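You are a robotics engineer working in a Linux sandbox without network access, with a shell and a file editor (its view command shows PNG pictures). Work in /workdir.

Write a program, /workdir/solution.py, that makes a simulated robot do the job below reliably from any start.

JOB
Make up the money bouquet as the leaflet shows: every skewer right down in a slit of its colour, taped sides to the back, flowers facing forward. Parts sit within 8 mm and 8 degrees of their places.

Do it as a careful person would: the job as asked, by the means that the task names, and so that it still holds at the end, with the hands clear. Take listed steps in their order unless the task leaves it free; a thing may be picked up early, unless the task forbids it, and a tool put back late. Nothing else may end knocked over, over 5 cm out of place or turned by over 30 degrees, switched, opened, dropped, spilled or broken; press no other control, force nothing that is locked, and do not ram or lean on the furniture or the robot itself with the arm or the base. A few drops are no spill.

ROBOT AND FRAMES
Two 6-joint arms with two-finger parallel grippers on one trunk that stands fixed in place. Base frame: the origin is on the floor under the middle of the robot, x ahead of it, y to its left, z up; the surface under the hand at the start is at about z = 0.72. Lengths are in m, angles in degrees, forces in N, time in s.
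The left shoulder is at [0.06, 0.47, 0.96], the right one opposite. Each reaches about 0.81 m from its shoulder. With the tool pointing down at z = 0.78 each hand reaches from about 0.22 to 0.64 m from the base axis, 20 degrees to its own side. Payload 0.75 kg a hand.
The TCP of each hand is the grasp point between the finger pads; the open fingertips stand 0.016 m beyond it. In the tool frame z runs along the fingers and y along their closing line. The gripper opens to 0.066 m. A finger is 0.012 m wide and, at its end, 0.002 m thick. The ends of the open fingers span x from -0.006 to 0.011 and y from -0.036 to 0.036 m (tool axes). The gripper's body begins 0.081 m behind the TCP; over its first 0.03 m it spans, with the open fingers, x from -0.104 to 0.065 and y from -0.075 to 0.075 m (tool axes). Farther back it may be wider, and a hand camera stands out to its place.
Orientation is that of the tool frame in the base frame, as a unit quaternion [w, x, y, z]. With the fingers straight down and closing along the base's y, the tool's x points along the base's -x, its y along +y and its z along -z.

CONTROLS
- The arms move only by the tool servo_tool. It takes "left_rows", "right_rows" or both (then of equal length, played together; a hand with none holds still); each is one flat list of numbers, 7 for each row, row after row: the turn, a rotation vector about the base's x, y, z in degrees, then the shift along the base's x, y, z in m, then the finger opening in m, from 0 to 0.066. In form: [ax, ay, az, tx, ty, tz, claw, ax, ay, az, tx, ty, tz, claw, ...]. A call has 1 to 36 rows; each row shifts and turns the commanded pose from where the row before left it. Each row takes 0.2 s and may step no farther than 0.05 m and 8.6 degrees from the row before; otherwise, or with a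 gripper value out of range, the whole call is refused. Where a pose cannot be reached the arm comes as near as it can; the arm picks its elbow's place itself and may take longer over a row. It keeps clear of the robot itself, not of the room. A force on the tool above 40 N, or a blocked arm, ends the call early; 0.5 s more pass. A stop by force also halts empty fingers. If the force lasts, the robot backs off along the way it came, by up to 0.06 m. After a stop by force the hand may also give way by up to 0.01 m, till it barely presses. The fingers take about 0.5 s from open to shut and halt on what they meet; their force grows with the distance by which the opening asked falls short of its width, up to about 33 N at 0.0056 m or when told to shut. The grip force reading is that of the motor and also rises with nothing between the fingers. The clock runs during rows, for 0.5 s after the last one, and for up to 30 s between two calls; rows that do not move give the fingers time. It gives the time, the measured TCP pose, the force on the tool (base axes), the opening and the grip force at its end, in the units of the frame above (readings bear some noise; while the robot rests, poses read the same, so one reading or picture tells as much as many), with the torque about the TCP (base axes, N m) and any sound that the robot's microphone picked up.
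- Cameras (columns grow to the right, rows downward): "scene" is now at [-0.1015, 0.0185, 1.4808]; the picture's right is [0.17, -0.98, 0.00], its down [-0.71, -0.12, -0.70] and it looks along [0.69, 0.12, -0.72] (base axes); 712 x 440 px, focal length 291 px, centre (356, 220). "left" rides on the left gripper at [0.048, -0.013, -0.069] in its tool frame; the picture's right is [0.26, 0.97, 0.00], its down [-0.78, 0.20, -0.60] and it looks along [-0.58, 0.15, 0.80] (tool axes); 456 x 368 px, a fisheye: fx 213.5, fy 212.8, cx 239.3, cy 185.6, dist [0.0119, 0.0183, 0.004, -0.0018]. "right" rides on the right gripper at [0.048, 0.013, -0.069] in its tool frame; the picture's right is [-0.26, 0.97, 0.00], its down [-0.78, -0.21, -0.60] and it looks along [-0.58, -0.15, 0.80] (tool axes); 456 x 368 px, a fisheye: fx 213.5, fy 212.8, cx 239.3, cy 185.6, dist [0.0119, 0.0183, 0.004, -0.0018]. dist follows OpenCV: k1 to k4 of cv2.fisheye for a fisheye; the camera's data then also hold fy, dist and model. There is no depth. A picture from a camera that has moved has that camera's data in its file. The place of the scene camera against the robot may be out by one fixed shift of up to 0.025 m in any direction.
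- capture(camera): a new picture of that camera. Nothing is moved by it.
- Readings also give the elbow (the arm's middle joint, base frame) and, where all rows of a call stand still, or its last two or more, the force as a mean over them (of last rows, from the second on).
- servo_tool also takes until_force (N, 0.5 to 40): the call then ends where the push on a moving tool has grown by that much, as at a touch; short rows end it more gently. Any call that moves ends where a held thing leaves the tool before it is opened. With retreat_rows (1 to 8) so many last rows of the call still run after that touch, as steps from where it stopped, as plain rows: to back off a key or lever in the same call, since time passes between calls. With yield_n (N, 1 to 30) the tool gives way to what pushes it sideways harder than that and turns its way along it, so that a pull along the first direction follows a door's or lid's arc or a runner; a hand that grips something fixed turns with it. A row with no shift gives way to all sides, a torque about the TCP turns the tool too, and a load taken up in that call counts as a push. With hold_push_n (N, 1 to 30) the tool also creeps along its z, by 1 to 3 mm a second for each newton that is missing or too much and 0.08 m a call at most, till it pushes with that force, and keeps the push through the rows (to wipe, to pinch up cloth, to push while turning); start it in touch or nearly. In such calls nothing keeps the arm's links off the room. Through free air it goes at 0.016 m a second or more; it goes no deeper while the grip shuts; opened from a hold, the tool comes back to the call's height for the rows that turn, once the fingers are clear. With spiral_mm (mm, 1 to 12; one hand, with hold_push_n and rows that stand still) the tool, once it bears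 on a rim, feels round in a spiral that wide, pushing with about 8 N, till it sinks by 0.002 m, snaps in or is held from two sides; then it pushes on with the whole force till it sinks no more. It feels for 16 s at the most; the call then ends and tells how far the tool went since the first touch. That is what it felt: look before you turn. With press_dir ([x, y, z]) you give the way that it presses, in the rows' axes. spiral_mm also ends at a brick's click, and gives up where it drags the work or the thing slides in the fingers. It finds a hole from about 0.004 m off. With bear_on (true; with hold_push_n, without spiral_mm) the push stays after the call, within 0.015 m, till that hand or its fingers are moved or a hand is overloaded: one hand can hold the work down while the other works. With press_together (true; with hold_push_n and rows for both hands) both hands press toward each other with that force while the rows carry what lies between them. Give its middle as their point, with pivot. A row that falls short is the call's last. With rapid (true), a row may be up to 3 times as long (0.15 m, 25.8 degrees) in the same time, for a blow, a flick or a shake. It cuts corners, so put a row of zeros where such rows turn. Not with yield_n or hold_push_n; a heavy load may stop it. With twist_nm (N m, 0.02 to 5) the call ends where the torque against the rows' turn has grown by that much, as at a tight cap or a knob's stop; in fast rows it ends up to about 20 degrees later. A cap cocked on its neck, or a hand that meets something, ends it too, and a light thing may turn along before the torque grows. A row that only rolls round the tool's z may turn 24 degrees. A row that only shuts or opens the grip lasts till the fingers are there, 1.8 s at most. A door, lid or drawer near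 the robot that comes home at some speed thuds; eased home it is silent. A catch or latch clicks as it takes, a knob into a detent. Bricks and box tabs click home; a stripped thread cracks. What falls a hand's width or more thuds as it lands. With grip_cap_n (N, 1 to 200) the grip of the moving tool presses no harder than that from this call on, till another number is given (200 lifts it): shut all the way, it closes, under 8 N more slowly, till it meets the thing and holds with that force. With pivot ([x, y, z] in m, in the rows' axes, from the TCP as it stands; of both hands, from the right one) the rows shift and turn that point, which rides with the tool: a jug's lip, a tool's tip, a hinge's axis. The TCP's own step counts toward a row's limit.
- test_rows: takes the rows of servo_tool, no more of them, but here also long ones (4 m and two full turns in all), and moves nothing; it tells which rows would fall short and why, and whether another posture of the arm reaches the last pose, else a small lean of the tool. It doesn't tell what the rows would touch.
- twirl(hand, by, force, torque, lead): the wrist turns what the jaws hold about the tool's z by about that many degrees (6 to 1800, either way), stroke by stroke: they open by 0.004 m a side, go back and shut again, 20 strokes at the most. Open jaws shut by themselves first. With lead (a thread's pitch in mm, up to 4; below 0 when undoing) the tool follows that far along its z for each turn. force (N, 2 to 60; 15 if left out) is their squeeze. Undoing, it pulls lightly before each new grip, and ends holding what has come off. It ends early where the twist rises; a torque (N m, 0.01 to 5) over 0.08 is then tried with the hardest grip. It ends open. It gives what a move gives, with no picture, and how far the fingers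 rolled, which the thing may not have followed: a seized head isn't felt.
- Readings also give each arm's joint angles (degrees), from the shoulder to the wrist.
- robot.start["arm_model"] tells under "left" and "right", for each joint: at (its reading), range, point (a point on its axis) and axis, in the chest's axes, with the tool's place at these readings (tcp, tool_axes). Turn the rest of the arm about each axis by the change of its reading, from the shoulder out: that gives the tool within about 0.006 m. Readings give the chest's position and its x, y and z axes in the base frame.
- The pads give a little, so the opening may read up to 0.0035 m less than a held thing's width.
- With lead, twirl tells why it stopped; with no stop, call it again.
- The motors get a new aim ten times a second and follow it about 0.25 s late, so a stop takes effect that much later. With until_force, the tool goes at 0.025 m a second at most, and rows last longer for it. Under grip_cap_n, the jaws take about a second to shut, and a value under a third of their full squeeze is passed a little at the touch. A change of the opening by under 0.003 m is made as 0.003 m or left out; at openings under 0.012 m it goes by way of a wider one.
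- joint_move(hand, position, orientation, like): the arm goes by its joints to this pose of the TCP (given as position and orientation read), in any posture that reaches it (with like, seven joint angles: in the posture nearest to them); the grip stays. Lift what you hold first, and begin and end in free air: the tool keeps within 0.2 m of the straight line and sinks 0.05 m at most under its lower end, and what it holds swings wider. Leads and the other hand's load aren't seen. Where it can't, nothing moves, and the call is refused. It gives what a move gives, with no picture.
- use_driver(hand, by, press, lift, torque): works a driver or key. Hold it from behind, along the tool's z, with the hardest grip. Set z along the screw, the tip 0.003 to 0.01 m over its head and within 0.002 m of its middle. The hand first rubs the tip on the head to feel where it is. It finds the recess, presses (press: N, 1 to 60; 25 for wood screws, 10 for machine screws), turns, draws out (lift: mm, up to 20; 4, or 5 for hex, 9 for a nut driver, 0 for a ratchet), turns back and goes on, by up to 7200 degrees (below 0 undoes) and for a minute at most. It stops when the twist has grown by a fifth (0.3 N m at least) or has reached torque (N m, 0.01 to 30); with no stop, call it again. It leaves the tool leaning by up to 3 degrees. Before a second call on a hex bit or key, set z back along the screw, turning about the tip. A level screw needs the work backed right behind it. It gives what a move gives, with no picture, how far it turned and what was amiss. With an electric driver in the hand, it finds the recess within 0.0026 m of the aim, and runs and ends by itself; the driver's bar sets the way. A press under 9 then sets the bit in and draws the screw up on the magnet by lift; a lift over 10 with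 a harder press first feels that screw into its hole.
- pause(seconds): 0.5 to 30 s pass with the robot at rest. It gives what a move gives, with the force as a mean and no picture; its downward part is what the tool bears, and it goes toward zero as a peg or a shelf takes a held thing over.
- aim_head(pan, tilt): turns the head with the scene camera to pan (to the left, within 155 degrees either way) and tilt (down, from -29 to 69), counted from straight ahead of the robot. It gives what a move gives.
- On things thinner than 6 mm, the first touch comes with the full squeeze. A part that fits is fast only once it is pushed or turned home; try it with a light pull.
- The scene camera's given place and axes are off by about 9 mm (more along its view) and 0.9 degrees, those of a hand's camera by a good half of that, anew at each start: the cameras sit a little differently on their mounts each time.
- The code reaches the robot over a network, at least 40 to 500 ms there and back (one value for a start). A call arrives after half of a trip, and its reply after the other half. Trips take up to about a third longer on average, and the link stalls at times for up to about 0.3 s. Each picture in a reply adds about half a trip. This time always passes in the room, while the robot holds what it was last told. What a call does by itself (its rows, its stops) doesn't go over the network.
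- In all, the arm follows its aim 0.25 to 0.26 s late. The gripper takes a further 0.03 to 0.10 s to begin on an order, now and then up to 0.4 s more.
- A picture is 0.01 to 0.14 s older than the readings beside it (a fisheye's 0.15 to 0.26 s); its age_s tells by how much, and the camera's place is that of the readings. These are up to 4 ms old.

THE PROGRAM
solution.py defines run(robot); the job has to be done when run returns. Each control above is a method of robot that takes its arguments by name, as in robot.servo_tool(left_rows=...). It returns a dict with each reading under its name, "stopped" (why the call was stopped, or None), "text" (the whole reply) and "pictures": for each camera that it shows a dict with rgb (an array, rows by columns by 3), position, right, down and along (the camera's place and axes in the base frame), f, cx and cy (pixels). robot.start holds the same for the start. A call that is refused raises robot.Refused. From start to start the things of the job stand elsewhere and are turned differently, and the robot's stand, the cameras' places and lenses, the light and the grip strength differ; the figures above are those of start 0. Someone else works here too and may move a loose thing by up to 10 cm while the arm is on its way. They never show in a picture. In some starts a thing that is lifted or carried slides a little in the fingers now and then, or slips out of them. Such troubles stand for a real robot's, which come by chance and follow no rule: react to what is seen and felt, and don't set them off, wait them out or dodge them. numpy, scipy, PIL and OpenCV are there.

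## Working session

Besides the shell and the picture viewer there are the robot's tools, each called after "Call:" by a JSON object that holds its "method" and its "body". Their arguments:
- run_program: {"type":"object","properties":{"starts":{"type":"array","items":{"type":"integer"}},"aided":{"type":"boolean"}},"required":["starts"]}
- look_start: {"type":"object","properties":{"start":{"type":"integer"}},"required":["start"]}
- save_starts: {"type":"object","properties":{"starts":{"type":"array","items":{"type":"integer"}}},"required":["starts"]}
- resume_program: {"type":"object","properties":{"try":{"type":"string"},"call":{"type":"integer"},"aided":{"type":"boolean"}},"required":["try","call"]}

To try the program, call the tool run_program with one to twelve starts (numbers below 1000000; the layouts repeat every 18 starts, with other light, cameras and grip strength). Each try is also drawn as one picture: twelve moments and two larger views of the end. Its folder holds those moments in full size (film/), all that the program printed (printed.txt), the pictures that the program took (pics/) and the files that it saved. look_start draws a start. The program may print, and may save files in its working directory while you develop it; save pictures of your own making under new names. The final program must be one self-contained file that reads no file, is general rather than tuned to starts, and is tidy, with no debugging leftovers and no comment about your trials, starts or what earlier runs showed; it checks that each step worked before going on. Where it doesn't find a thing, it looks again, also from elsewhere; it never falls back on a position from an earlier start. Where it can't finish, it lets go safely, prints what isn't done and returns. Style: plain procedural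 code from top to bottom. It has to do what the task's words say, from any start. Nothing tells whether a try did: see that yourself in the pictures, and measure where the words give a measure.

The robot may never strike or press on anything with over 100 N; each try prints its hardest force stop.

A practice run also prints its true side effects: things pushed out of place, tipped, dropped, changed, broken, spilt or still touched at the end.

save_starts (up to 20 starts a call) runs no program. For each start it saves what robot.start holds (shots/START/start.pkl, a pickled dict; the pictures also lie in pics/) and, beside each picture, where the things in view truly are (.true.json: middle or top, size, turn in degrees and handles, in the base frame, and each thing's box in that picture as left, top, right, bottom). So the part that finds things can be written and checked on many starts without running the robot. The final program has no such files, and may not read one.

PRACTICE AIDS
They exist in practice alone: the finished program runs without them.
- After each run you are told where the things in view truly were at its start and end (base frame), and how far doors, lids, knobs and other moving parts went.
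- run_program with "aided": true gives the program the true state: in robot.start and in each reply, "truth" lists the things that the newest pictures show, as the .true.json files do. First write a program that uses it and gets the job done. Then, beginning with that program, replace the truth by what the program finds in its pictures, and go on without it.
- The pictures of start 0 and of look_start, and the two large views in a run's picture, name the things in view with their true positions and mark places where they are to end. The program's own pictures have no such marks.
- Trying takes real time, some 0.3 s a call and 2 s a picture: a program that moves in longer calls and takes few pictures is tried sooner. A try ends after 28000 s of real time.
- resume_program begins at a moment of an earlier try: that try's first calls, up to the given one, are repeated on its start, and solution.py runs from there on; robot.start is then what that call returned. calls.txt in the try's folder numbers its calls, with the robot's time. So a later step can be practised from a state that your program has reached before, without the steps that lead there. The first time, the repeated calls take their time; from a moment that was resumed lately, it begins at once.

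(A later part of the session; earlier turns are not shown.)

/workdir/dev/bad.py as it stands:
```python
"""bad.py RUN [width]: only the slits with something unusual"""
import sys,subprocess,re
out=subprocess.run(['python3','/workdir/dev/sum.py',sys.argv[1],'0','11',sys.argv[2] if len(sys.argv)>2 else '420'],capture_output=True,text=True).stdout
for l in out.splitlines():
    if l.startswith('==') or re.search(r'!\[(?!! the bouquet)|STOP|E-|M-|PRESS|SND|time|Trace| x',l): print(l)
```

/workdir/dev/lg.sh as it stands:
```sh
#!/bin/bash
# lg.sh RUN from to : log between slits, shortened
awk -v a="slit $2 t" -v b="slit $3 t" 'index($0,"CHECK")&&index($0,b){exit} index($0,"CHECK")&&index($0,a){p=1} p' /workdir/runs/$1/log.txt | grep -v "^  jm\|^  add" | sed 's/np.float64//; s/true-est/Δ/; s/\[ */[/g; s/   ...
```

Call:
{"method": "run_program", "body": {"starts": [30,31,32,33,34,35,36,37,38,39,40,41], "aided": true}}

```text
start 30: the program ran to its end; ended at 2261 s after 1134 calls; force stops 0; side effects: none; picture: runs/036_start30/film.png
truly, at the start (base frame, m): banknote on a skewer middle [0.292, 0.255, 0.849], turned -90.0 degrees; banknote on a skewer middle [0.352, 0.3, 0.849], turned -90.0 degrees; banknote on a skewer middle [0.412, 0.255, 0.849], turned -90.0 degrees; banknote on a skewer middle [0.472, 0.3, 0.849], turned -90.0 degrees; banknote on a skewer middle [0.532, 0.255, 0.849], turned -90.0 degrees; yellow wafers on a skewer middle [0.527, -0.205, 0.82], turned -90.0 degrees; green crackers on a skewer middle [0.488, -0.28, 0.809], turned -90.0 degrees; purple sweet on a skewer middle [0.447, -0.205, 0.818], turned -90.0 degrees; blue greeting on a skewer middle [0.414, -0.28, 0.792], turned -90.0 degrees; black owl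 on a skewer middle [0.374, -0.205, 0.798], turned -90.0 degrees; red silk daisy middle [0.293, 0.009, 0.728], turned -118.0 degrees; orange silk daisy middle [0.298, -0.066, 0.728], turned -99.0 degrees; wrapped foot with marked slits middle [0.485, 0.02, 0.868], turned -90.0 degrees; pink thank-you topper middle [0.376, 0.456, 0.78], turned -90.0 degrees; purple sweet carton middle [0.27, 0.46, 0.755], turned -90.0 degrees; bouquet leaflet middle [0.743, 0.019, 1.069], turned -90.0 degrees
truly, at the end (base frame, m): banknote on a skewer middle [0.492, 0.021, 0.885], turned -90.0 degrees; banknote on a skewer middle [0.484, 0.067, 0.881], turned -86.0 degrees; banknote on a skewer middle [0.484, -0.025, 0.881], turned -93.0 degrees; banknote on a skewer middle [0.474, 0.109, 0.872], turned -83.0 degrees; banknote on a skewer middle [0.475, -0.068, 0.872], turned -97.0 degrees; yellow wafers on a skewer middle [0.431, 0.019, 0.859], turned -90.0 degrees; green crackers on a skewer middle [0.43, 0.077, 0.843], turned -89.0 degrees; purple sweet on a skewer middle [0.432, -0.038, 0.852], turned -90.0 degrees; blue greeting on a skewer middle [0.403, 0.036, 0.828], turned -92.0 degrees; black owl on a skewer middle [0.402, -0.007, 0.833], turned -85.0 degrees; red silk daisy middle [0.403, 0.075, 0.816], turned -101.0 degrees; orange silk daisy middle [0.403, -0.035, 0.815], turned -78.0 degrees; pink thank-you topper middle [0.376, 0.456, 0.78], turned -90.0 degrees; purple sweet carton middle [0.27, 0.46, 0.755], turned -90.0 degrees; purple sweet carton middle [0.27, 0.53, 0.755], turned -90.0 degrees; purple sweet carton middle [0.27, 0.6, 0.755], turned -90.0 degrees

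start 31: the program ran to its end; ended at 4213 s after 1909 calls; force stops 7, the hardest at 56 N; side effects: none; picture: runs/036_start31/film.png
truly, at the start (base frame, m): banknote on a skewer middle [0.292, 0.255, 0.849], turned -90.0 degrees; banknote on a skewer middle [0.352, 0.3, 0.849], turned -90.0 degrees; banknote on a skewer middle [0.412, 0.255, 0.849], turned -90.0 degrees; banknote on a skewer middle [0.472, 0.3, 0.849], turned -90.0 degrees; banknote on a skewer middle [0.532, 0.255, 0.849], turned -90.0 degrees; yellow wafers on a skewer middle [0.527, -0.205, 0.82], turned -90.0 degrees; green crackers on a skewer middle [0.488, -0.28, 0.809], turned -90.0 degrees; purple sweet on a skewer middle [0.447, -0.205, 0.818], turned -90.0 degrees; blue greeting on a skewer middle [0.415, -0.28, 0.792], turned -90.0 degrees; black owl on a skewer middle [0.374, -0.205, 0.798], turned -90.0 degrees; red silk daisy middle [0.293, -0.092, 0.728], turned -179.0 degrees; orange silk daisy middle [0.365, -0.302, 0.751], turned 116.0 degrees; wrapped foot with marked slits middle [0.485, 0.02, 0.868], turned -90.0 degrees; pink thank-you topper middle [0.376, 0.456, 0.78], turned -90.0 degrees; bouquet leaflet middle [0.736, 0.02, 1.069], turned -90.0 degrees; purple sweet carton middle [0.27, 0.46, 0.755], turned -90.0 degrees
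truly, at the end (base frame, m): banknote on a skewer middle [0.492, 0.021, 0.885], turned -90.0 degrees; banknote on a skewer middle [0.484, 0.067, 0.881], turned -87.0 degrees; banknote on a skewer middle [0.484, -0.025, 0.881], turned -93.0 degrees; banknote on a skewer middle [0.472, 0.302, 0.849], turned -90.0 degrees; banknote on a skewer middle [0.475, 0.109, 0.872], turned -83.0 degrees; yellow wafers on a skewer middle [0.431, 0.019, 0.859], turned -90.0 degrees; green crackers on a skewer middle [0.431, 0.077, 0.843], turned -90.0 degrees; purple sweet on a skewer middle [0.433, -0.038, 0.852], turned -90.0 degrees; blue greeting on a skewer middle [0.403, 0.037, 0.828], turned -92.0 degrees; black owl on a skewer middle [0.402, -0.007, 0.833], turned -85.0 degrees; red silk daisy middle [0.403, 0.076, 0.816], turned -101.0 degrees; orange silk daisy middle [0.403, -0.035, 0.815], turned -78.0 degrees; pink thank-you topper middle [0.376, 0.456, 0.78], turned -90.0 degrees; purple sweet carton middle [0.27, 0.46, 0.755], turned -90.0 degrees; purple sweet carton middle [0.27, 0.53, 0.755], turned -90.0 degrees; purple sweet carton middle [0.27, 0.6, 0.755], turned -90.0 degrees

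start 32: the program ran to its end; ended at 2657 s after 1310 calls; force stops 0; side effects: none; picture: runs/036_start32/film.png
truly, at the start (base frame, m): banknote on a skewer middle [0.292, 0.105, 0.849], turned -90.0 degrees; banknote on a skewer middle [0.352, 0.15, 0.849], turned -90.0 degrees; banknote on a skewer middle [0.412, 0.105, 0.849], turned -90.0 degrees; banknote on a skewer middle [0.472, 0.15, 0.849], turned -90.0 degrees; banknote on a skewer middle [0.532, 0.105, 0.849], turned -90.0 degrees; yellow wafers on a skewer middle [0.527, -0.355, 0.82], turned -90.0 degrees; green crackers on a skewer middle [0.488, -0.43, 0.809], turned -90.0 degrees; purple sweet on a skewer middle [0.447, -0.355, 0.818], turned -90.0 degrees; blue greeting on a skewer middle [0.414, -0.43, 0.792], turned -90.0 degrees; black owl on a skewer middle [0.374, -0.355, 0.798], turned -90.0 degrees; red silk daisy middle [0.313, -0.285, 0.728], turned -118.0 degrees; orange silk daisy middle [0.262, -0.183, 0.728], turned 55.0 degrees; wrapped foot with marked slits middle [0.485, -0.13, 0.868], turned -90.0 degrees; pink thank-you topper middle [0.376, 0.306, 0.78], turned -90.0 degrees; purple sweet carton middle [0.27, 0.31, 0.755], turned -90.0 degrees; bouquet leaflet middle [0.736, -0.133, 1.069], turned -92.0 degrees
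truly, at the end (base frame, m): banknote on a skewer middle [0.492, -0.129, 0.885], turned -90.0 degrees; banknote on a skewer middle [0.484, -0.083, 0.881], turned -87.0 degrees; banknote on a skewer middle [0.484, -0.175, 0.881], turned -93.0 degrees; banknote on a skewer middle [0.475, -0.041, 0.872], turned -83.0 degrees; banknote on a skewer middle [0.475, -0.218, 0.872], turned -97.0 degrees; yellow wafers on a skewer middle [0.431, -0.131, 0.859], turned -90.0 degrees; green crackers on a skewer middle [0.432, -0.073, 0.843], turned -90.0 degrees; purple sweet on a skewer middle [0.432, -0.188, 0.852], turned -90.0 degrees; blue greeting on a skewer middle [0.403, -0.113, 0.828], turned -92.0 degrees; black owl on a skewer middle [0.402, -0.156, 0.833], turned -85.0 degrees; red silk daisy middle [0.403, -0.074, 0.816], turned -101.0 degrees; orange silk daisy middle [0.403, -0.185, 0.815], turned -78.0 degrees; purple sweet carton middle [0.27, 0.45, 0.755], turned -90.0 degrees; pink thank-you topper middle [0.376, 0.306, 0.78], turned -90.0 degrees; purple sweet carton middle [0.27, 0.52, 0.755], turned -90.0 degrees; purple sweet carton middle [0.27, 0.38, 0.755], turned -90.0 degrees

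start 33: the program ran to its end; ended at 2307 s after 1144 calls; force stops 0; side effects: none; picture: runs/036_start33/film.png
truly, at the start (base frame, m): banknote on a skewer middle [0.292, 0.155, 0.849], turned -90.0 degrees; banknote on a skewer middle [0.352, 0.2, 0.849], turned -90.0 degrees; banknote on a skewer middle [0.412, 0.155, 0.849], turned -90.0 degrees; banknote on a skewer middle [0.472, 0.2, 0.849], turned -90.0 degrees; banknote on a skewer middle [0.532, 0.155, 0.849], turned -90.0 degrees; yellow wafers on a skewer middle [0.528, -0.305, 0.82], turned -90.0 degrees; green crackers on a skewer middle [0.488, -0.38, 0.809], turned -90.0 degrees; purple sweet on a skewer middle [0.448, -0.305, 0.818], turned -90.0 degrees; blue greeting on a skewer middle [0.414, -0.38, 0.792], turned -90.0 degrees; black owl on a skewer middle [0.374, -0.305, 0.798], turned -90.0 degrees; red silk daisy middle [0.282, -0.197, 0.728], turned 164.0 degrees; orange silk daisy middle [0.309, 0.056, 0.728], turned -71.0 degrees; wrapped foot with marked slits middle [0.486, -0.08, 0.868], turned -90.0 degrees; pink thank-you topper middle [0.376, 0.356, 0.78], turned -90.0 degrees; purple sweet carton middle [0.27, 0.36, 0.755], turned -90.0 degrees; bouquet leaflet middle [0.736, -0.08, 1.069], turned -90.0 degrees
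truly, at the end (base frame, m): banknote on a skewer middle [0.492, -0.081, 0.885], turned -90.0 degrees; banknote on a skewer middle [0.484, -0.033, 0.881], turned -87.0 degrees; banknote on a skewer middle [0.484, -0.125, 0.881], turned -93.0 degrees; banknote on a skewer middle [0.475, 0.009, 0.872], turned -83.0 degrees; banknote on a skewer middle [0.475, -0.168, 0.872], turned -97.0 degrees; yellow wafers on a skewer middle [0.432, -0.08, 0.859], turned -90.0 degrees; green crackers on a skewer middle [0.43, -0.023, 0.843], turned -90.0 degrees; purple sweet on a skewer middle [0.43, -0.138, 0.852], turned -90.0 degrees; blue greeting on a skewer middle [0.403, -0.063, 0.828], turned -92.0 degrees; black owl on a skewer middle [0.402, -0.106, 0.833], turned -85.0 degrees; red silk daisy middle [0.403, -0.024, 0.816], turned -101.0 degrees; orange silk daisy middle [0.403, -0.135, 0.815], turned -78.0 degrees; pink thank-you topper middle [0.376, 0.356, 0.78], turned -90.0 degrees; purple sweet carton middle [0.27, 0.43, 0.755], turned -90.0 degrees; purple sweet carton middle [0.27, 0.5, 0.755], turned -90.0 degrees; purple sweet carton middle [0.27, 0.36, 0.755], turned -90.0 degrees

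start 34: the program ran to its end; ended at 3581 s after 1577 calls; force stops 5, the hardest at 53 N; side effects: none; picture: runs/036_start34/film.png
truly, at the start (base frame, m): banknote on a skewer middle [0.342, 0.255, 0.849], turned -90.0 degrees; banknote on a skewer middle [0.402, 0.3, 0.849], turned -90.0 degrees; banknote on a skewer middle [0.462, 0.255, 0.849], turned -90.0 degrees; banknote on a skewer middle [0.522, 0.3, 0.849], turned -90.0 degrees; banknote on a skewer middle [0.582, 0.255, 0.849], turned -90.0 degrees; yellow wafers on a skewer middle [0.577, -0.205, 0.82], turned -90.0 degrees; green crackers on a skewer middle [0.538, -0.28, 0.809], turned -90.0 degrees; purple sweet on a skewer middle [0.497, -0.205, 0.818], turned -90.0 degrees; blue greeting on a skewer middle [0.464, -0.28, 0.792], turned -90.0 degrees; black owl on a skewer middle [0.424, -0.205, 0.798], turned -90.0 degrees; red silk daisy middle [0.639, -0.331, 0.728], turned 161.0 degrees; orange silk daisy middle [0.299, -0.156, 0.728], turned 88.0 degrees; wrapped foot with marked slits middle [0.535, 0.02, 0.868], turned -90.0 degrees; pink thank-you topper middle [0.426, 0.456, 0.78], turned -90.0 degrees
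truly, at the end (base frame, m): banknote on a skewer middle [0.542, 0.022, 0.885], turned -90.0 degrees; banknote on a skewer middle [0.534, 0.067, 0.881], turned -87.0 degrees; banknote on a skewer middle [0.534, -0.025, 0.881], turned -93.0 degrees; banknote on a skewer middle [0.525, 0.109, 0.872], turned -83.0 degrees; banknote on a skewer middle [0.525, -0.068, 0.872], turned -97.0 degrees; yellow wafers on a skewer middle [0.481, 0.019, 0.859], turned -90.0 degrees; green crackers on a skewer middle [0.481, 0.077, 0.843], turned -90.0 degrees; purple sweet on a skewer middle [0.482, -0.038, 0.852], turned -90.0 degrees; blue greeting on a skewer middle [0.453, 0.037, 0.828], turned -92.0 degrees; black owl on a skewer middle [0.452, -0.006, 0.833], turned -85.0 degrees; red silk daisy middle [0.453, 0.076, 0.816], turned -101.0 degrees; orange silk daisy middle [0.453, -0.036, 0.816], turned -78.0 degrees; pink thank-you topper middle [0.426, 0.456, 0.78], turned -90.0 degrees; purple sweet carton middle [0.32, 0.46, 0.755], turned -90.0 degrees; purple sweet carton middle [0.32, 0.53, 0.755], turned -90.0 degrees; purple sweet carton middle [0.32, 0.6, 0.755], turned -90.0 degrees

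start 35: the program ran to its end; ended at 2698 s after 1331 calls; force stops 0; side effects: none; picture: runs/036_start35/film.png
truly, at the start (base frame, m): banknote on a skewer middle [0.292, 0.105, 0.849], turned -90.0 degrees; banknote on a skewer middle [0.352, 0.15, 0.849], turned -90.0 degrees; banknote on a skewer middle [0.412, 0.105, 0.849], turned -90.0 degrees; banknote on a skewer middle [0.472, 0.15, 0.849], turned -90.0 degrees; banknote on a skewer middle [0.532, 0.105, 0.849], turned -90.0 degrees; yellow wafers on a skewer middle [0.527, -0.355, 0.82], turned -90.0 degrees; green crackers on a skewer middle [0.488, -0.43, 0.809], turned -90.0 degrees; purple sweet on a skewer middle [0.447, -0.355, 0.818], turned -90.0 degrees; blue greeting on a skewer middle [0.414, -0.43, 0.792], turned -90.0 degrees; black owl on a skewer middle [0.374, -0.355, 0.798], turned -90.0 degrees; red silk daisy middle [0.293, -0.385, 0.762], turned 124.0 degrees; orange silk daisy middle [0.301, -0.269, 0.728], turned 102.0 degrees; wrapped foot with marked slits middle [0.485, -0.13, 0.868], turned -90.0 degrees; pink thank-you topper middle [0.376, 0.306, 0.78], turned -90.0 degrees; purple sweet carton middle [0.27, 0.31, 0.755], turned -90.0 degrees; bouquet leaflet middle [0.736, -0.13, 1.069], turned -90.0 degrees
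truly, at the end (base frame, m): banknote on a skewer middle [0.492, -0.131, 0.885], turned -90.0 degrees; banknote on a skewer middle [0.484, -0.084, 0.881], turned -87.0 degrees; banknote on a skewer middle [0.483, -0.176, 0.881], turned -94.0 degrees; banknote on a skewer middle [0.475, -0.042, 0.872], turned -83.0 degrees; banknote on a skewer middle [0.474, -0.219, 0.872], turned -98.0 degrees; yellow wafers on a skewer middle [0.431, -0.131, 0.859], turned -90.0 degrees; green crackers on a skewer middle [0.432, -0.073, 0.843], turned -90.0 degrees; purple sweet on a skewer middle [0.432, -0.188, 0.852], turned -91.0 degrees; blue greeting on a skewer middle [0.403, -0.114, 0.828], turned -92.0 degrees; black owl on a skewer middle [0.401, -0.157, 0.833], turned -86.0 degrees; red silk daisy middle [0.403, -0.075, 0.816], turned -102.0 degrees; orange silk daisy middle [0.402, -0.185, 0.815], turned -78.0 degrees; pink thank-you topper middle [0.376, 0.306, 0.78], turned -90.0 degrees; purple sweet carton middle [0.27, 0.45, 0.755], turned -90.0 degrees; purple sweet carton middle [0.27, 0.52, 0.755], turned -90.0 degrees; purple sweet carton middle [0.27, 0.38, 0.755], turned -90.0 degrees

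start 36: the program ran to its end; ended at 3646 s after 1758 calls; force stops 5, the hardest at 55 N; side effects: mb note5 on the floor; picture: runs/036_start36/film.png
truly, at the start (base frame, m): banknote on a skewer middle [0.342, 0.255, 0.849], turned -90.0 degrees; banknote on a skewer middle [0.402, 0.3, 0.849], turned -90.0 degrees; banknote on a skewer middle [0.462, 0.255, 0.849], turned -90.0 degrees; banknote on a skewer middle [0.522, 0.3, 0.849], turned -90.0 degrees; banknote on a skewer middle [0.582, 0.255, 0.849], turned -90.0 degrees; yellow wafers on a skewer middle [0.577, -0.205, 0.82], turned -90.0 degrees; green crackers on a skewer middle [0.538, -0.28, 0.809], turned -90.0 degrees; purple sweet on a skewer middle [0.497, -0.205, 0.818], turned -90.0 degrees; blue greeting on a skewer middle [0.464, -0.28, 0.792], turned -90.0 degrees; black owl on a skewer middle [0.424, -0.205, 0.798], turned -90.0 degrees; red silk daisy middle [0.286, -0.156, 0.728], turned 157.0 degrees; orange silk daisy middle [0.34, -0.103, 0.728], turned -139.0 degrees; wrapped foot with marked slits middle [0.535, 0.02, 0.868], turned -90.0 degrees; pink thank-you topper middle [0.426, 0.456, 0.78], turned -90.0 degrees; purple sweet carton middle [0.32, 0.46, 0.755], turned -90.0 degrees; purple sweet carton middle [0.32, 0.53, 0.755], turned -90.0 degrees
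truly, at the end (base frame, m): banknote on a skewer middle [0.542, 0.021, 0.885], turned -90.0 degrees; banknote on a skewer middle [0.534, 0.066, 0.881], turned -87.0 degrees; banknote on a skewer middle [0.534, -0.026, 0.881], turned -93.0 degrees; banknote on a skewer middle [0.524, 0.109, 0.872], turned -83.0 degrees; yellow wafers on a skewer middle [0.481, 0.019, 0.859], turned -90.0 degrees; green crackers on a skewer middle [0.481, 0.077, 0.843], turned -90.0 degrees; purple sweet on a skewer middle [0.481, -0.038, 0.852], turned -90.0 degrees; blue greeting on a skewer middle [0.453, 0.037, 0.828], turned -92.0 degrees; black owl on a skewer middle [0.451, -0.007, 0.833], turned -86.0 degrees; red silk daisy middle [0.453, 0.075, 0.816], turned -101.0 degrees; orange silk daisy middle [0.453, -0.035, 0.815], turned -78.0 degrees; pink thank-you topper middle [0.426, 0.456, 0.78], turned -90.0 degrees; purple sweet carton middle [0.32, 0.46, 0.755], turned -90.0 degrees; purple sweet carton middle [0.32, 0.53, 0.755], turned -90.0 degrees; purple sweet carton middle [0.32, 0.6, 0.755], turned -90.0 degrees; purple sweet carton middle [0.32, 0.67, 0.755], turned -90.0 degrees

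start 37: the program ran to its end; ended at 2605 s after 1282 calls; force stops 0; side effects: none; picture: runs/036_start37/film.png
truly, at the start (base frame, m): banknote on a skewer middle [0.392, 0.155, 0.849], turned -90.0 degrees; banknote on a skewer middle [0.452, 0.2, 0.849], turned -90.0 degrees; banknote on a skewer middle [0.512, 0.155, 0.849], turned -90.0 degrees; banknote on a skewer middle [0.572, 0.2, 0.849], turned -90.0 degrees; banknote on a skewer middle [0.632, 0.155, 0.849], turned -90.0 degrees; yellow wafers on a skewer middle [0.627, -0.305, 0.82], turned -90.0 degrees; green crackers on a skewer middle [0.588, -0.38, 0.809], turned -90.0 degrees; purple sweet on a skewer middle [0.547, -0.305, 0.818], turned -90.0 degrees; blue greeting on a skewer middle [0.514, -0.38, 0.792], turned -90.0 degrees; black owl on a skewer middle [0.474, -0.305, 0.798], turned -90.0 degrees; red silk daisy middle [0.425, -0.176, 0.728], turned -11.0 degrees; orange silk daisy middle [0.353, -0.079, 0.728], turned -118.0 degrees; pink thank-you topper middle [0.476, 0.356, 0.78], turned -90.0 degrees; wrapped foot with marked slits middle [0.585, -0.08, 0.868], turned -90.0 degrees; purple sweet carton middle [0.37, 0.36, 0.755], turned -90.0 degrees; purple sweet carton middle [0.37, 0.43, 0.755], turned -90.0 degrees
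truly, at the end (base frame, m): banknote on a skewer middle [0.592, -0.081, 0.885], turned -90.0 degrees; banknote on a skewer middle [0.584, -0.033, 0.881], turned -87.0 degrees; banknote on a skewer middle [0.584, -0.125, 0.881], turned -93.0 degrees; banknote on a skewer middle [0.575, 0.009, 0.872], turned -83.0 degrees; banknote on a skewer middle [0.575, -0.168, 0.872], turned -97.0 degrees; yellow wafers on a skewer middle [0.531, -0.081, 0.859], turned -90.0 degrees; green crackers on a skewer middle [0.532, -0.023, 0.843], turned -89.0 degrees; purple sweet on a skewer middle [0.53, -0.138, 0.852], turned -90.0 degrees; blue greeting on a skewer middle [0.503, -0.063, 0.828], turned -92.0 degrees; black owl on a skewer middle [0.502, -0.107, 0.833], turned -85.0 degrees; red silk daisy middle [0.503, -0.025, 0.816], turned -101.0 degrees; orange silk daisy middle [0.503, -0.135, 0.815], turned -78.0 degrees; purple sweet carton middle [0.37, 0.43, 0.755], turned -90.0 degrees; purple sweet carton middle [0.37, 0.5, 0.755], turned -90.0 degrees; pink thank-you topper middle [0.476, 0.356, 0.78], turned -90.0 degrees; purple sweet carton middle [0.37, 0.36, 0.755], turned -90.0 degrees

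start 38: the program ran to its end; ended at 2313 s after 1132 calls; force stops 0; side effects: none; picture: runs/036_start38/film.png
truly, at the start (base frame, m): banknote on a skewer middle [0.292, 0.255, 0.849], turned -90.0 degrees; banknote on a skewer middle [0.352, 0.3, 0.849], turned -90.0 degrees; banknote on a skewer middle [0.412, 0.255, 0.849], turned -90.0 degrees; banknote on a skewer middle [0.472, 0.3, 0.849], turned -90.0 degrees; banknote on a skewer middle [0.532, 0.255, 0.849], turned -90.0 degrees; yellow wafers on a skewer middle [0.527, -0.205, 0.82], turned -90.0 degrees; green crackers on a skewer middle [0.488, -0.28, 0.809], turned -90.0 degrees; purple sweet on a skewer middle [0.447, -0.205, 0.818], turned -90.0 degrees; blue greeting on a skewer middle [0.414, -0.28, 0.792], turned -90.0 degrees; black owl on a skewer middle [0.374, -0.205, 0.798], turned -90.0 degrees; red silk daisy middle [0.256, -0.14, 0.728], turned 117.0 degrees; orange silk daisy middle [0.306, 0.007, 0.728], turned -112.0 degrees; wrapped foot with marked slits middle [0.485, 0.02, 0.868], turned -90.0 degrees; pink thank-you topper middle [0.376, 0.456, 0.78], turned -90.0 degrees; bouquet leaflet middle [0.736, 0.02, 1.069], turned -90.0 degrees; purple sweet carton middle [0.27, 0.46, 0.755], turned -90.0 degrees
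truly, at the end (base frame, m): banknote on a skewer middle [0.492, 0.018, 0.885], turned -91.0 degrees; banknote on a skewer middle [0.484, 0.066, 0.881], turned -87.0 degrees; banknote on a skewer middle [0.483, -0.026, 0.881], turned -94.0 degrees; banknote on a skewer middle [0.472, 0.108, 0.873], turned -83.0 degrees; banknote on a skewer middle [0.474, -0.069, 0.872], turned -98.0 degrees; yellow wafers on a skewer middle [0.431, 0.019, 0.859], turned -90.0 degrees; green crackers on a skewer middle [0.432, 0.077, 0.843], turned -90.0 degrees; purple sweet on a skewer middle [0.43, -0.038, 0.852], turned -91.0 degrees; blue greeting on a skewer middle [0.403, 0.037, 0.828], turned -92.0 degrees; black owl on a skewer middle [0.401, -0.007, 0.833], turned -86.0 degrees; red silk daisy middle [0.403, 0.075, 0.816], turned -102.0 degrees; orange silk daisy middle [0.402, -0.035, 0.815], turned -78.0 degrees; pink thank-you topper middle [0.376, 0.456, 0.78], turned -90.0 degrees; purple sweet carton middle [0.27, 0.46, 0.755], turned -90.0 degrees; purple sweet carton middle [0.27, 0.53, 0.755], turned -90.0 degrees; purple sweet carton middle [0.27, 0.6, 0.755], turned -90.0 degrees

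start 39: the program ran to its end; ended at 2652 s after 1341 calls; force stops 0; side effects: none; picture: runs/036_start39/film.png
truly, at the start (base frame, m): banknote on a skewer middle [0.342, 0.105, 0.849], turned -90.0 degrees; banknote on a skewer middle [0.402, 0.15, 0.849], turned -90.0 degrees; banknote on a skewer middle [0.462, 0.105, 0.849], turned -90.0 degrees; banknote on a skewer middle [0.522, 0.15, 0.849], turned -90.0 degrees; banknote on a skewer middle [0.582, 0.105, 0.849], turned -90.0 degrees; yellow wafers on a skewer middle [0.577, -0.355, 0.82], turned -90.0 degrees; green crackers on a skewer middle [0.538, -0.43, 0.809], turned -90.0 degrees; purple sweet on a skewer middle [0.497, -0.355, 0.818], turned -90.0 degrees; blue greeting on a skewer middle [0.464, -0.43, 0.792], turned -90.0 degrees; black owl on a skewer middle [0.424, -0.355, 0.798], turned -90.0 degrees; red silk daisy middle [0.346, -0.274, 0.728], turned 32.0 degrees; orange silk daisy middle [0.337, -0.087, 0.728], turned -164.0 degrees; wrapped foot with marked slits middle [0.535, -0.13, 0.868], turned -90.0 degrees; pink thank-you topper middle [0.426, 0.306, 0.78], turned -90.0 degrees; purple sweet carton middle [0.32, 0.31, 0.755], turned -90.0 degrees; purple sweet carton middle [0.32, 0.38, 0.755], turned -90.0 degrees
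truly, at the end (base frame, m): banknote on a skewer middle [0.542, -0.13, 0.885], turned -91.0 degrees; banknote on a skewer middle [0.534, -0.084, 0.881], turned -87.0 degrees; banknote on a skewer middle [0.533, -0.176, 0.881], turned -94.0 degrees; banknote on a skewer middle [0.525, -0.042, 0.872], turned -84.0 degrees; banknote on a skewer middle [0.523, -0.219, 0.872], turned -98.0 degrees; yellow wafers on a skewer middle [0.481, -0.131, 0.859], turned -91.0 degrees; green crackers on a skewer middle [0.481, -0.073, 0.843], turned -90.0 degrees; purple sweet on a skewer middle [0.479, -0.188, 0.852], turned -91.0 degrees; blue greeting on a skewer middle [0.453, -0.113, 0.828], turned -93.0 degrees; black owl on a skewer middle [0.451, -0.156, 0.833], turned -86.0 degrees; red silk daisy middle [0.453, -0.074, 0.816], turned -102.0 degrees; orange silk daisy middle [0.452, -0.185, 0.815], turned -79.0 degrees; purple sweet carton middle [0.32, 0.45, 0.755], turned -90.0 degrees; purple sweet carton middle [0.32, 0.52, 0.755], turned -90.0 degrees; purple sweet carton middle [0.32, 0.38, 0.755], turned -90.0 degrees; pink thank-you topper middle [0.426, 0.306, 0.78], turned -90.0 degrees

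start 40: the program ran to its end; ended at 2852 s after 1185 calls; force stops 0; side effects: none; picture: runs/036_start40/film.png
truly, at the start (base frame, m): banknote on a skewer middle [0.292, 0.205, 0.849], turned -90.0 degrees; banknote on a skewer middle [0.352, 0.25, 0.849], turned -90.0 degrees; banknote on a skewer middle [0.412, 0.205, 0.849], turned -90.0 degrees; banknote on a skewer middle [0.472, 0.25, 0.849], turned -90.0 degrees; banknote on a skewer middle [0.532, 0.205, 0.849], turned -90.0 degrees; yellow wafers on a skewer middle [0.527, -0.255, 0.82], turned -90.0 degrees; green crackers on a skewer middle [0.488, -0.33, 0.809], turned -90.0 degrees; purple sweet on a skewer middle [0.447, -0.255, 0.818], turned -90.0 degrees; blue greeting on a skewer middle [0.414, -0.33, 0.792], turned -90.0 degrees; black owl on a skewer middle [0.374, -0.255, 0.798], turned -90.0 degrees; red silk daisy middle [0.321, -0.336, 0.762], turned 121.0 degrees; orange silk daisy middle [0.305, -0.007, 0.728], turned -176.0 degrees; wrapped foot with marked slits middle [0.485, -0.03, 0.868], turned -90.0 degrees; pink thank-you topper middle [0.376, 0.406, 0.78], turned -90.0 degrees; purple sweet carton middle [0.27, 0.41, 0.755], turned -90.0 degrees; bouquet leaflet middle [0.741, -0.028, 1.069], turned -90.0 degrees
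truly, at the end (base frame, m): banknote on a skewer middle [0.492, -0.029, 0.885], turned -90.0 degrees; banknote on a skewer middle [0.484, 0.016, 0.881], turned -87.0 degrees; banknote on a skewer middle [0.483, -0.076, 0.881], turned -94.0 degrees; banknote on a skewer middle [0.475, 0.058, 0.872], turned -83.0 degrees; banknote on a skewer middle [0.474, -0.119, 0.872], turned -98.0 degrees; yellow wafers on a skewer middle [0.431, -0.03, 0.859], turned -90.0 degrees; green crackers on a skewer middle [0.432, 0.027, 0.843], turned -90.0 degrees; purple sweet on a skewer middle [0.432, -0.088, 0.852], turned -91.0 degrees; blue greeting on a skewer middle [0.403, -0.014, 0.828], turned -92.0 degrees; black owl on a skewer middle [0.401, -0.057, 0.833], turned -86.0 degrees; red silk daisy middle [0.403, 0.025, 0.816], turned -102.0 degrees; orange silk daisy middle [0.402, -0.086, 0.815], turned -78.0 degrees; pink thank-you topper middle [0.376, 0.406, 0.78], turned -90.0 degrees; purple sweet carton middle [0.27, 0.48, 0.755], turned -90.0 degrees; purple sweet carton middle [0.27, 0.41, 0.755], turned -90.0 degrees; purple sweet carton middle [0.27, 0.55, 0.755], turned -90.0 degrees

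start 41: the program ran to its end; ended at 2485 s after 1117 calls; force stops 0; side effects: none; picture: runs/036_start41/film.png
truly, at the start (base frame, m): banknote on a skewer middle [0.342, 0.255, 0.849], turned -90.0 degrees; banknote on a skewer middle [0.402, 0.3, 0.849], turned -90.0 degrees; banknote on a skewer middle [0.462, 0.255, 0.849], turned -90.0 degrees; banknote on a skewer middle [0.522, 0.3, 0.849], turned -90.0 degrees; banknote on a skewer middle [0.582, 0.255, 0.849], turned -90.0 degrees; yellow wafers on a skewer middle [0.577, -0.205, 0.82], turned -90.0 degrees; green crackers on a skewer middle [0.538, -0.28, 0.809], turned -90.0 degrees; purple sweet on a skewer middle [0.497, -0.205, 0.818], turned -90.0 degrees; blue greeting on a skewer middle [0.464, -0.28, 0.792], turned -90.0 degrees; black owl on a skewer middle [0.424, -0.205, 0.798], turned -90.0 degrees; red silk daisy middle [0.262, -0.122, 0.728], turned 16.0 degrees; orange silk daisy middle [0.338, -0.092, 0.728], turned -144.0 degrees; wrapped foot with marked slits middle [0.535, 0.02, 0.868], turned -90.0 degrees; pink thank-you topper middle [0.426, 0.456, 0.78], turned -90.0 degrees; purple sweet carton middle [0.32, 0.46, 0.755], turned -90.0 degrees
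truly, at the end (base frame, m): banknote on a skewer middle [0.542, 0.018, 0.885], turned -91.0 degrees; banknote on a skewer middle [0.534, 0.065, 0.881], turned -87.0 degrees; banknote on a skewer middle [0.533, -0.027, 0.881], turned -94.0 degrees; banknote on a skewer middle [0.525, 0.108, 0.872], turned -84.0 degrees; banknote on a skewer middle [0.523, -0.069, 0.872], turned -98.0 degrees; yellow wafers on a skewer middle [0.481, 0.019, 0.859], turned -91.0 degrees; green crackers on a skewer middle [0.482, 0.077, 0.843], turned -90.0 degrees; purple sweet on a skewer middle [0.479, -0.038, 0.852], turned -91.0 degrees; blue greeting on a skewer middle [0.453, 0.037, 0.828], turned -93.0 degrees; black owl on a skewer middle [0.451, -0.007, 0.833], turned -86.0 degrees; red silk daisy middle [0.453, 0.076, 0.816], turned -102.0 degrees; orange silk daisy middle [0.452, -0.035, 0.815], turned -79.0 degrees; pink thank-you topper middle [0.426, 0.456, 0.78], turned -90.0 degrees; purple sweet carton middle [0.32, 0.46, 0.755], turned -90.0 degrees; purple sweet carton middle [0.32, 0.53, 0.755], turned -90.0 degrees; purple sweet carton middle [0.32, 0.6, 0.755], turned -90.0 degrees
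```

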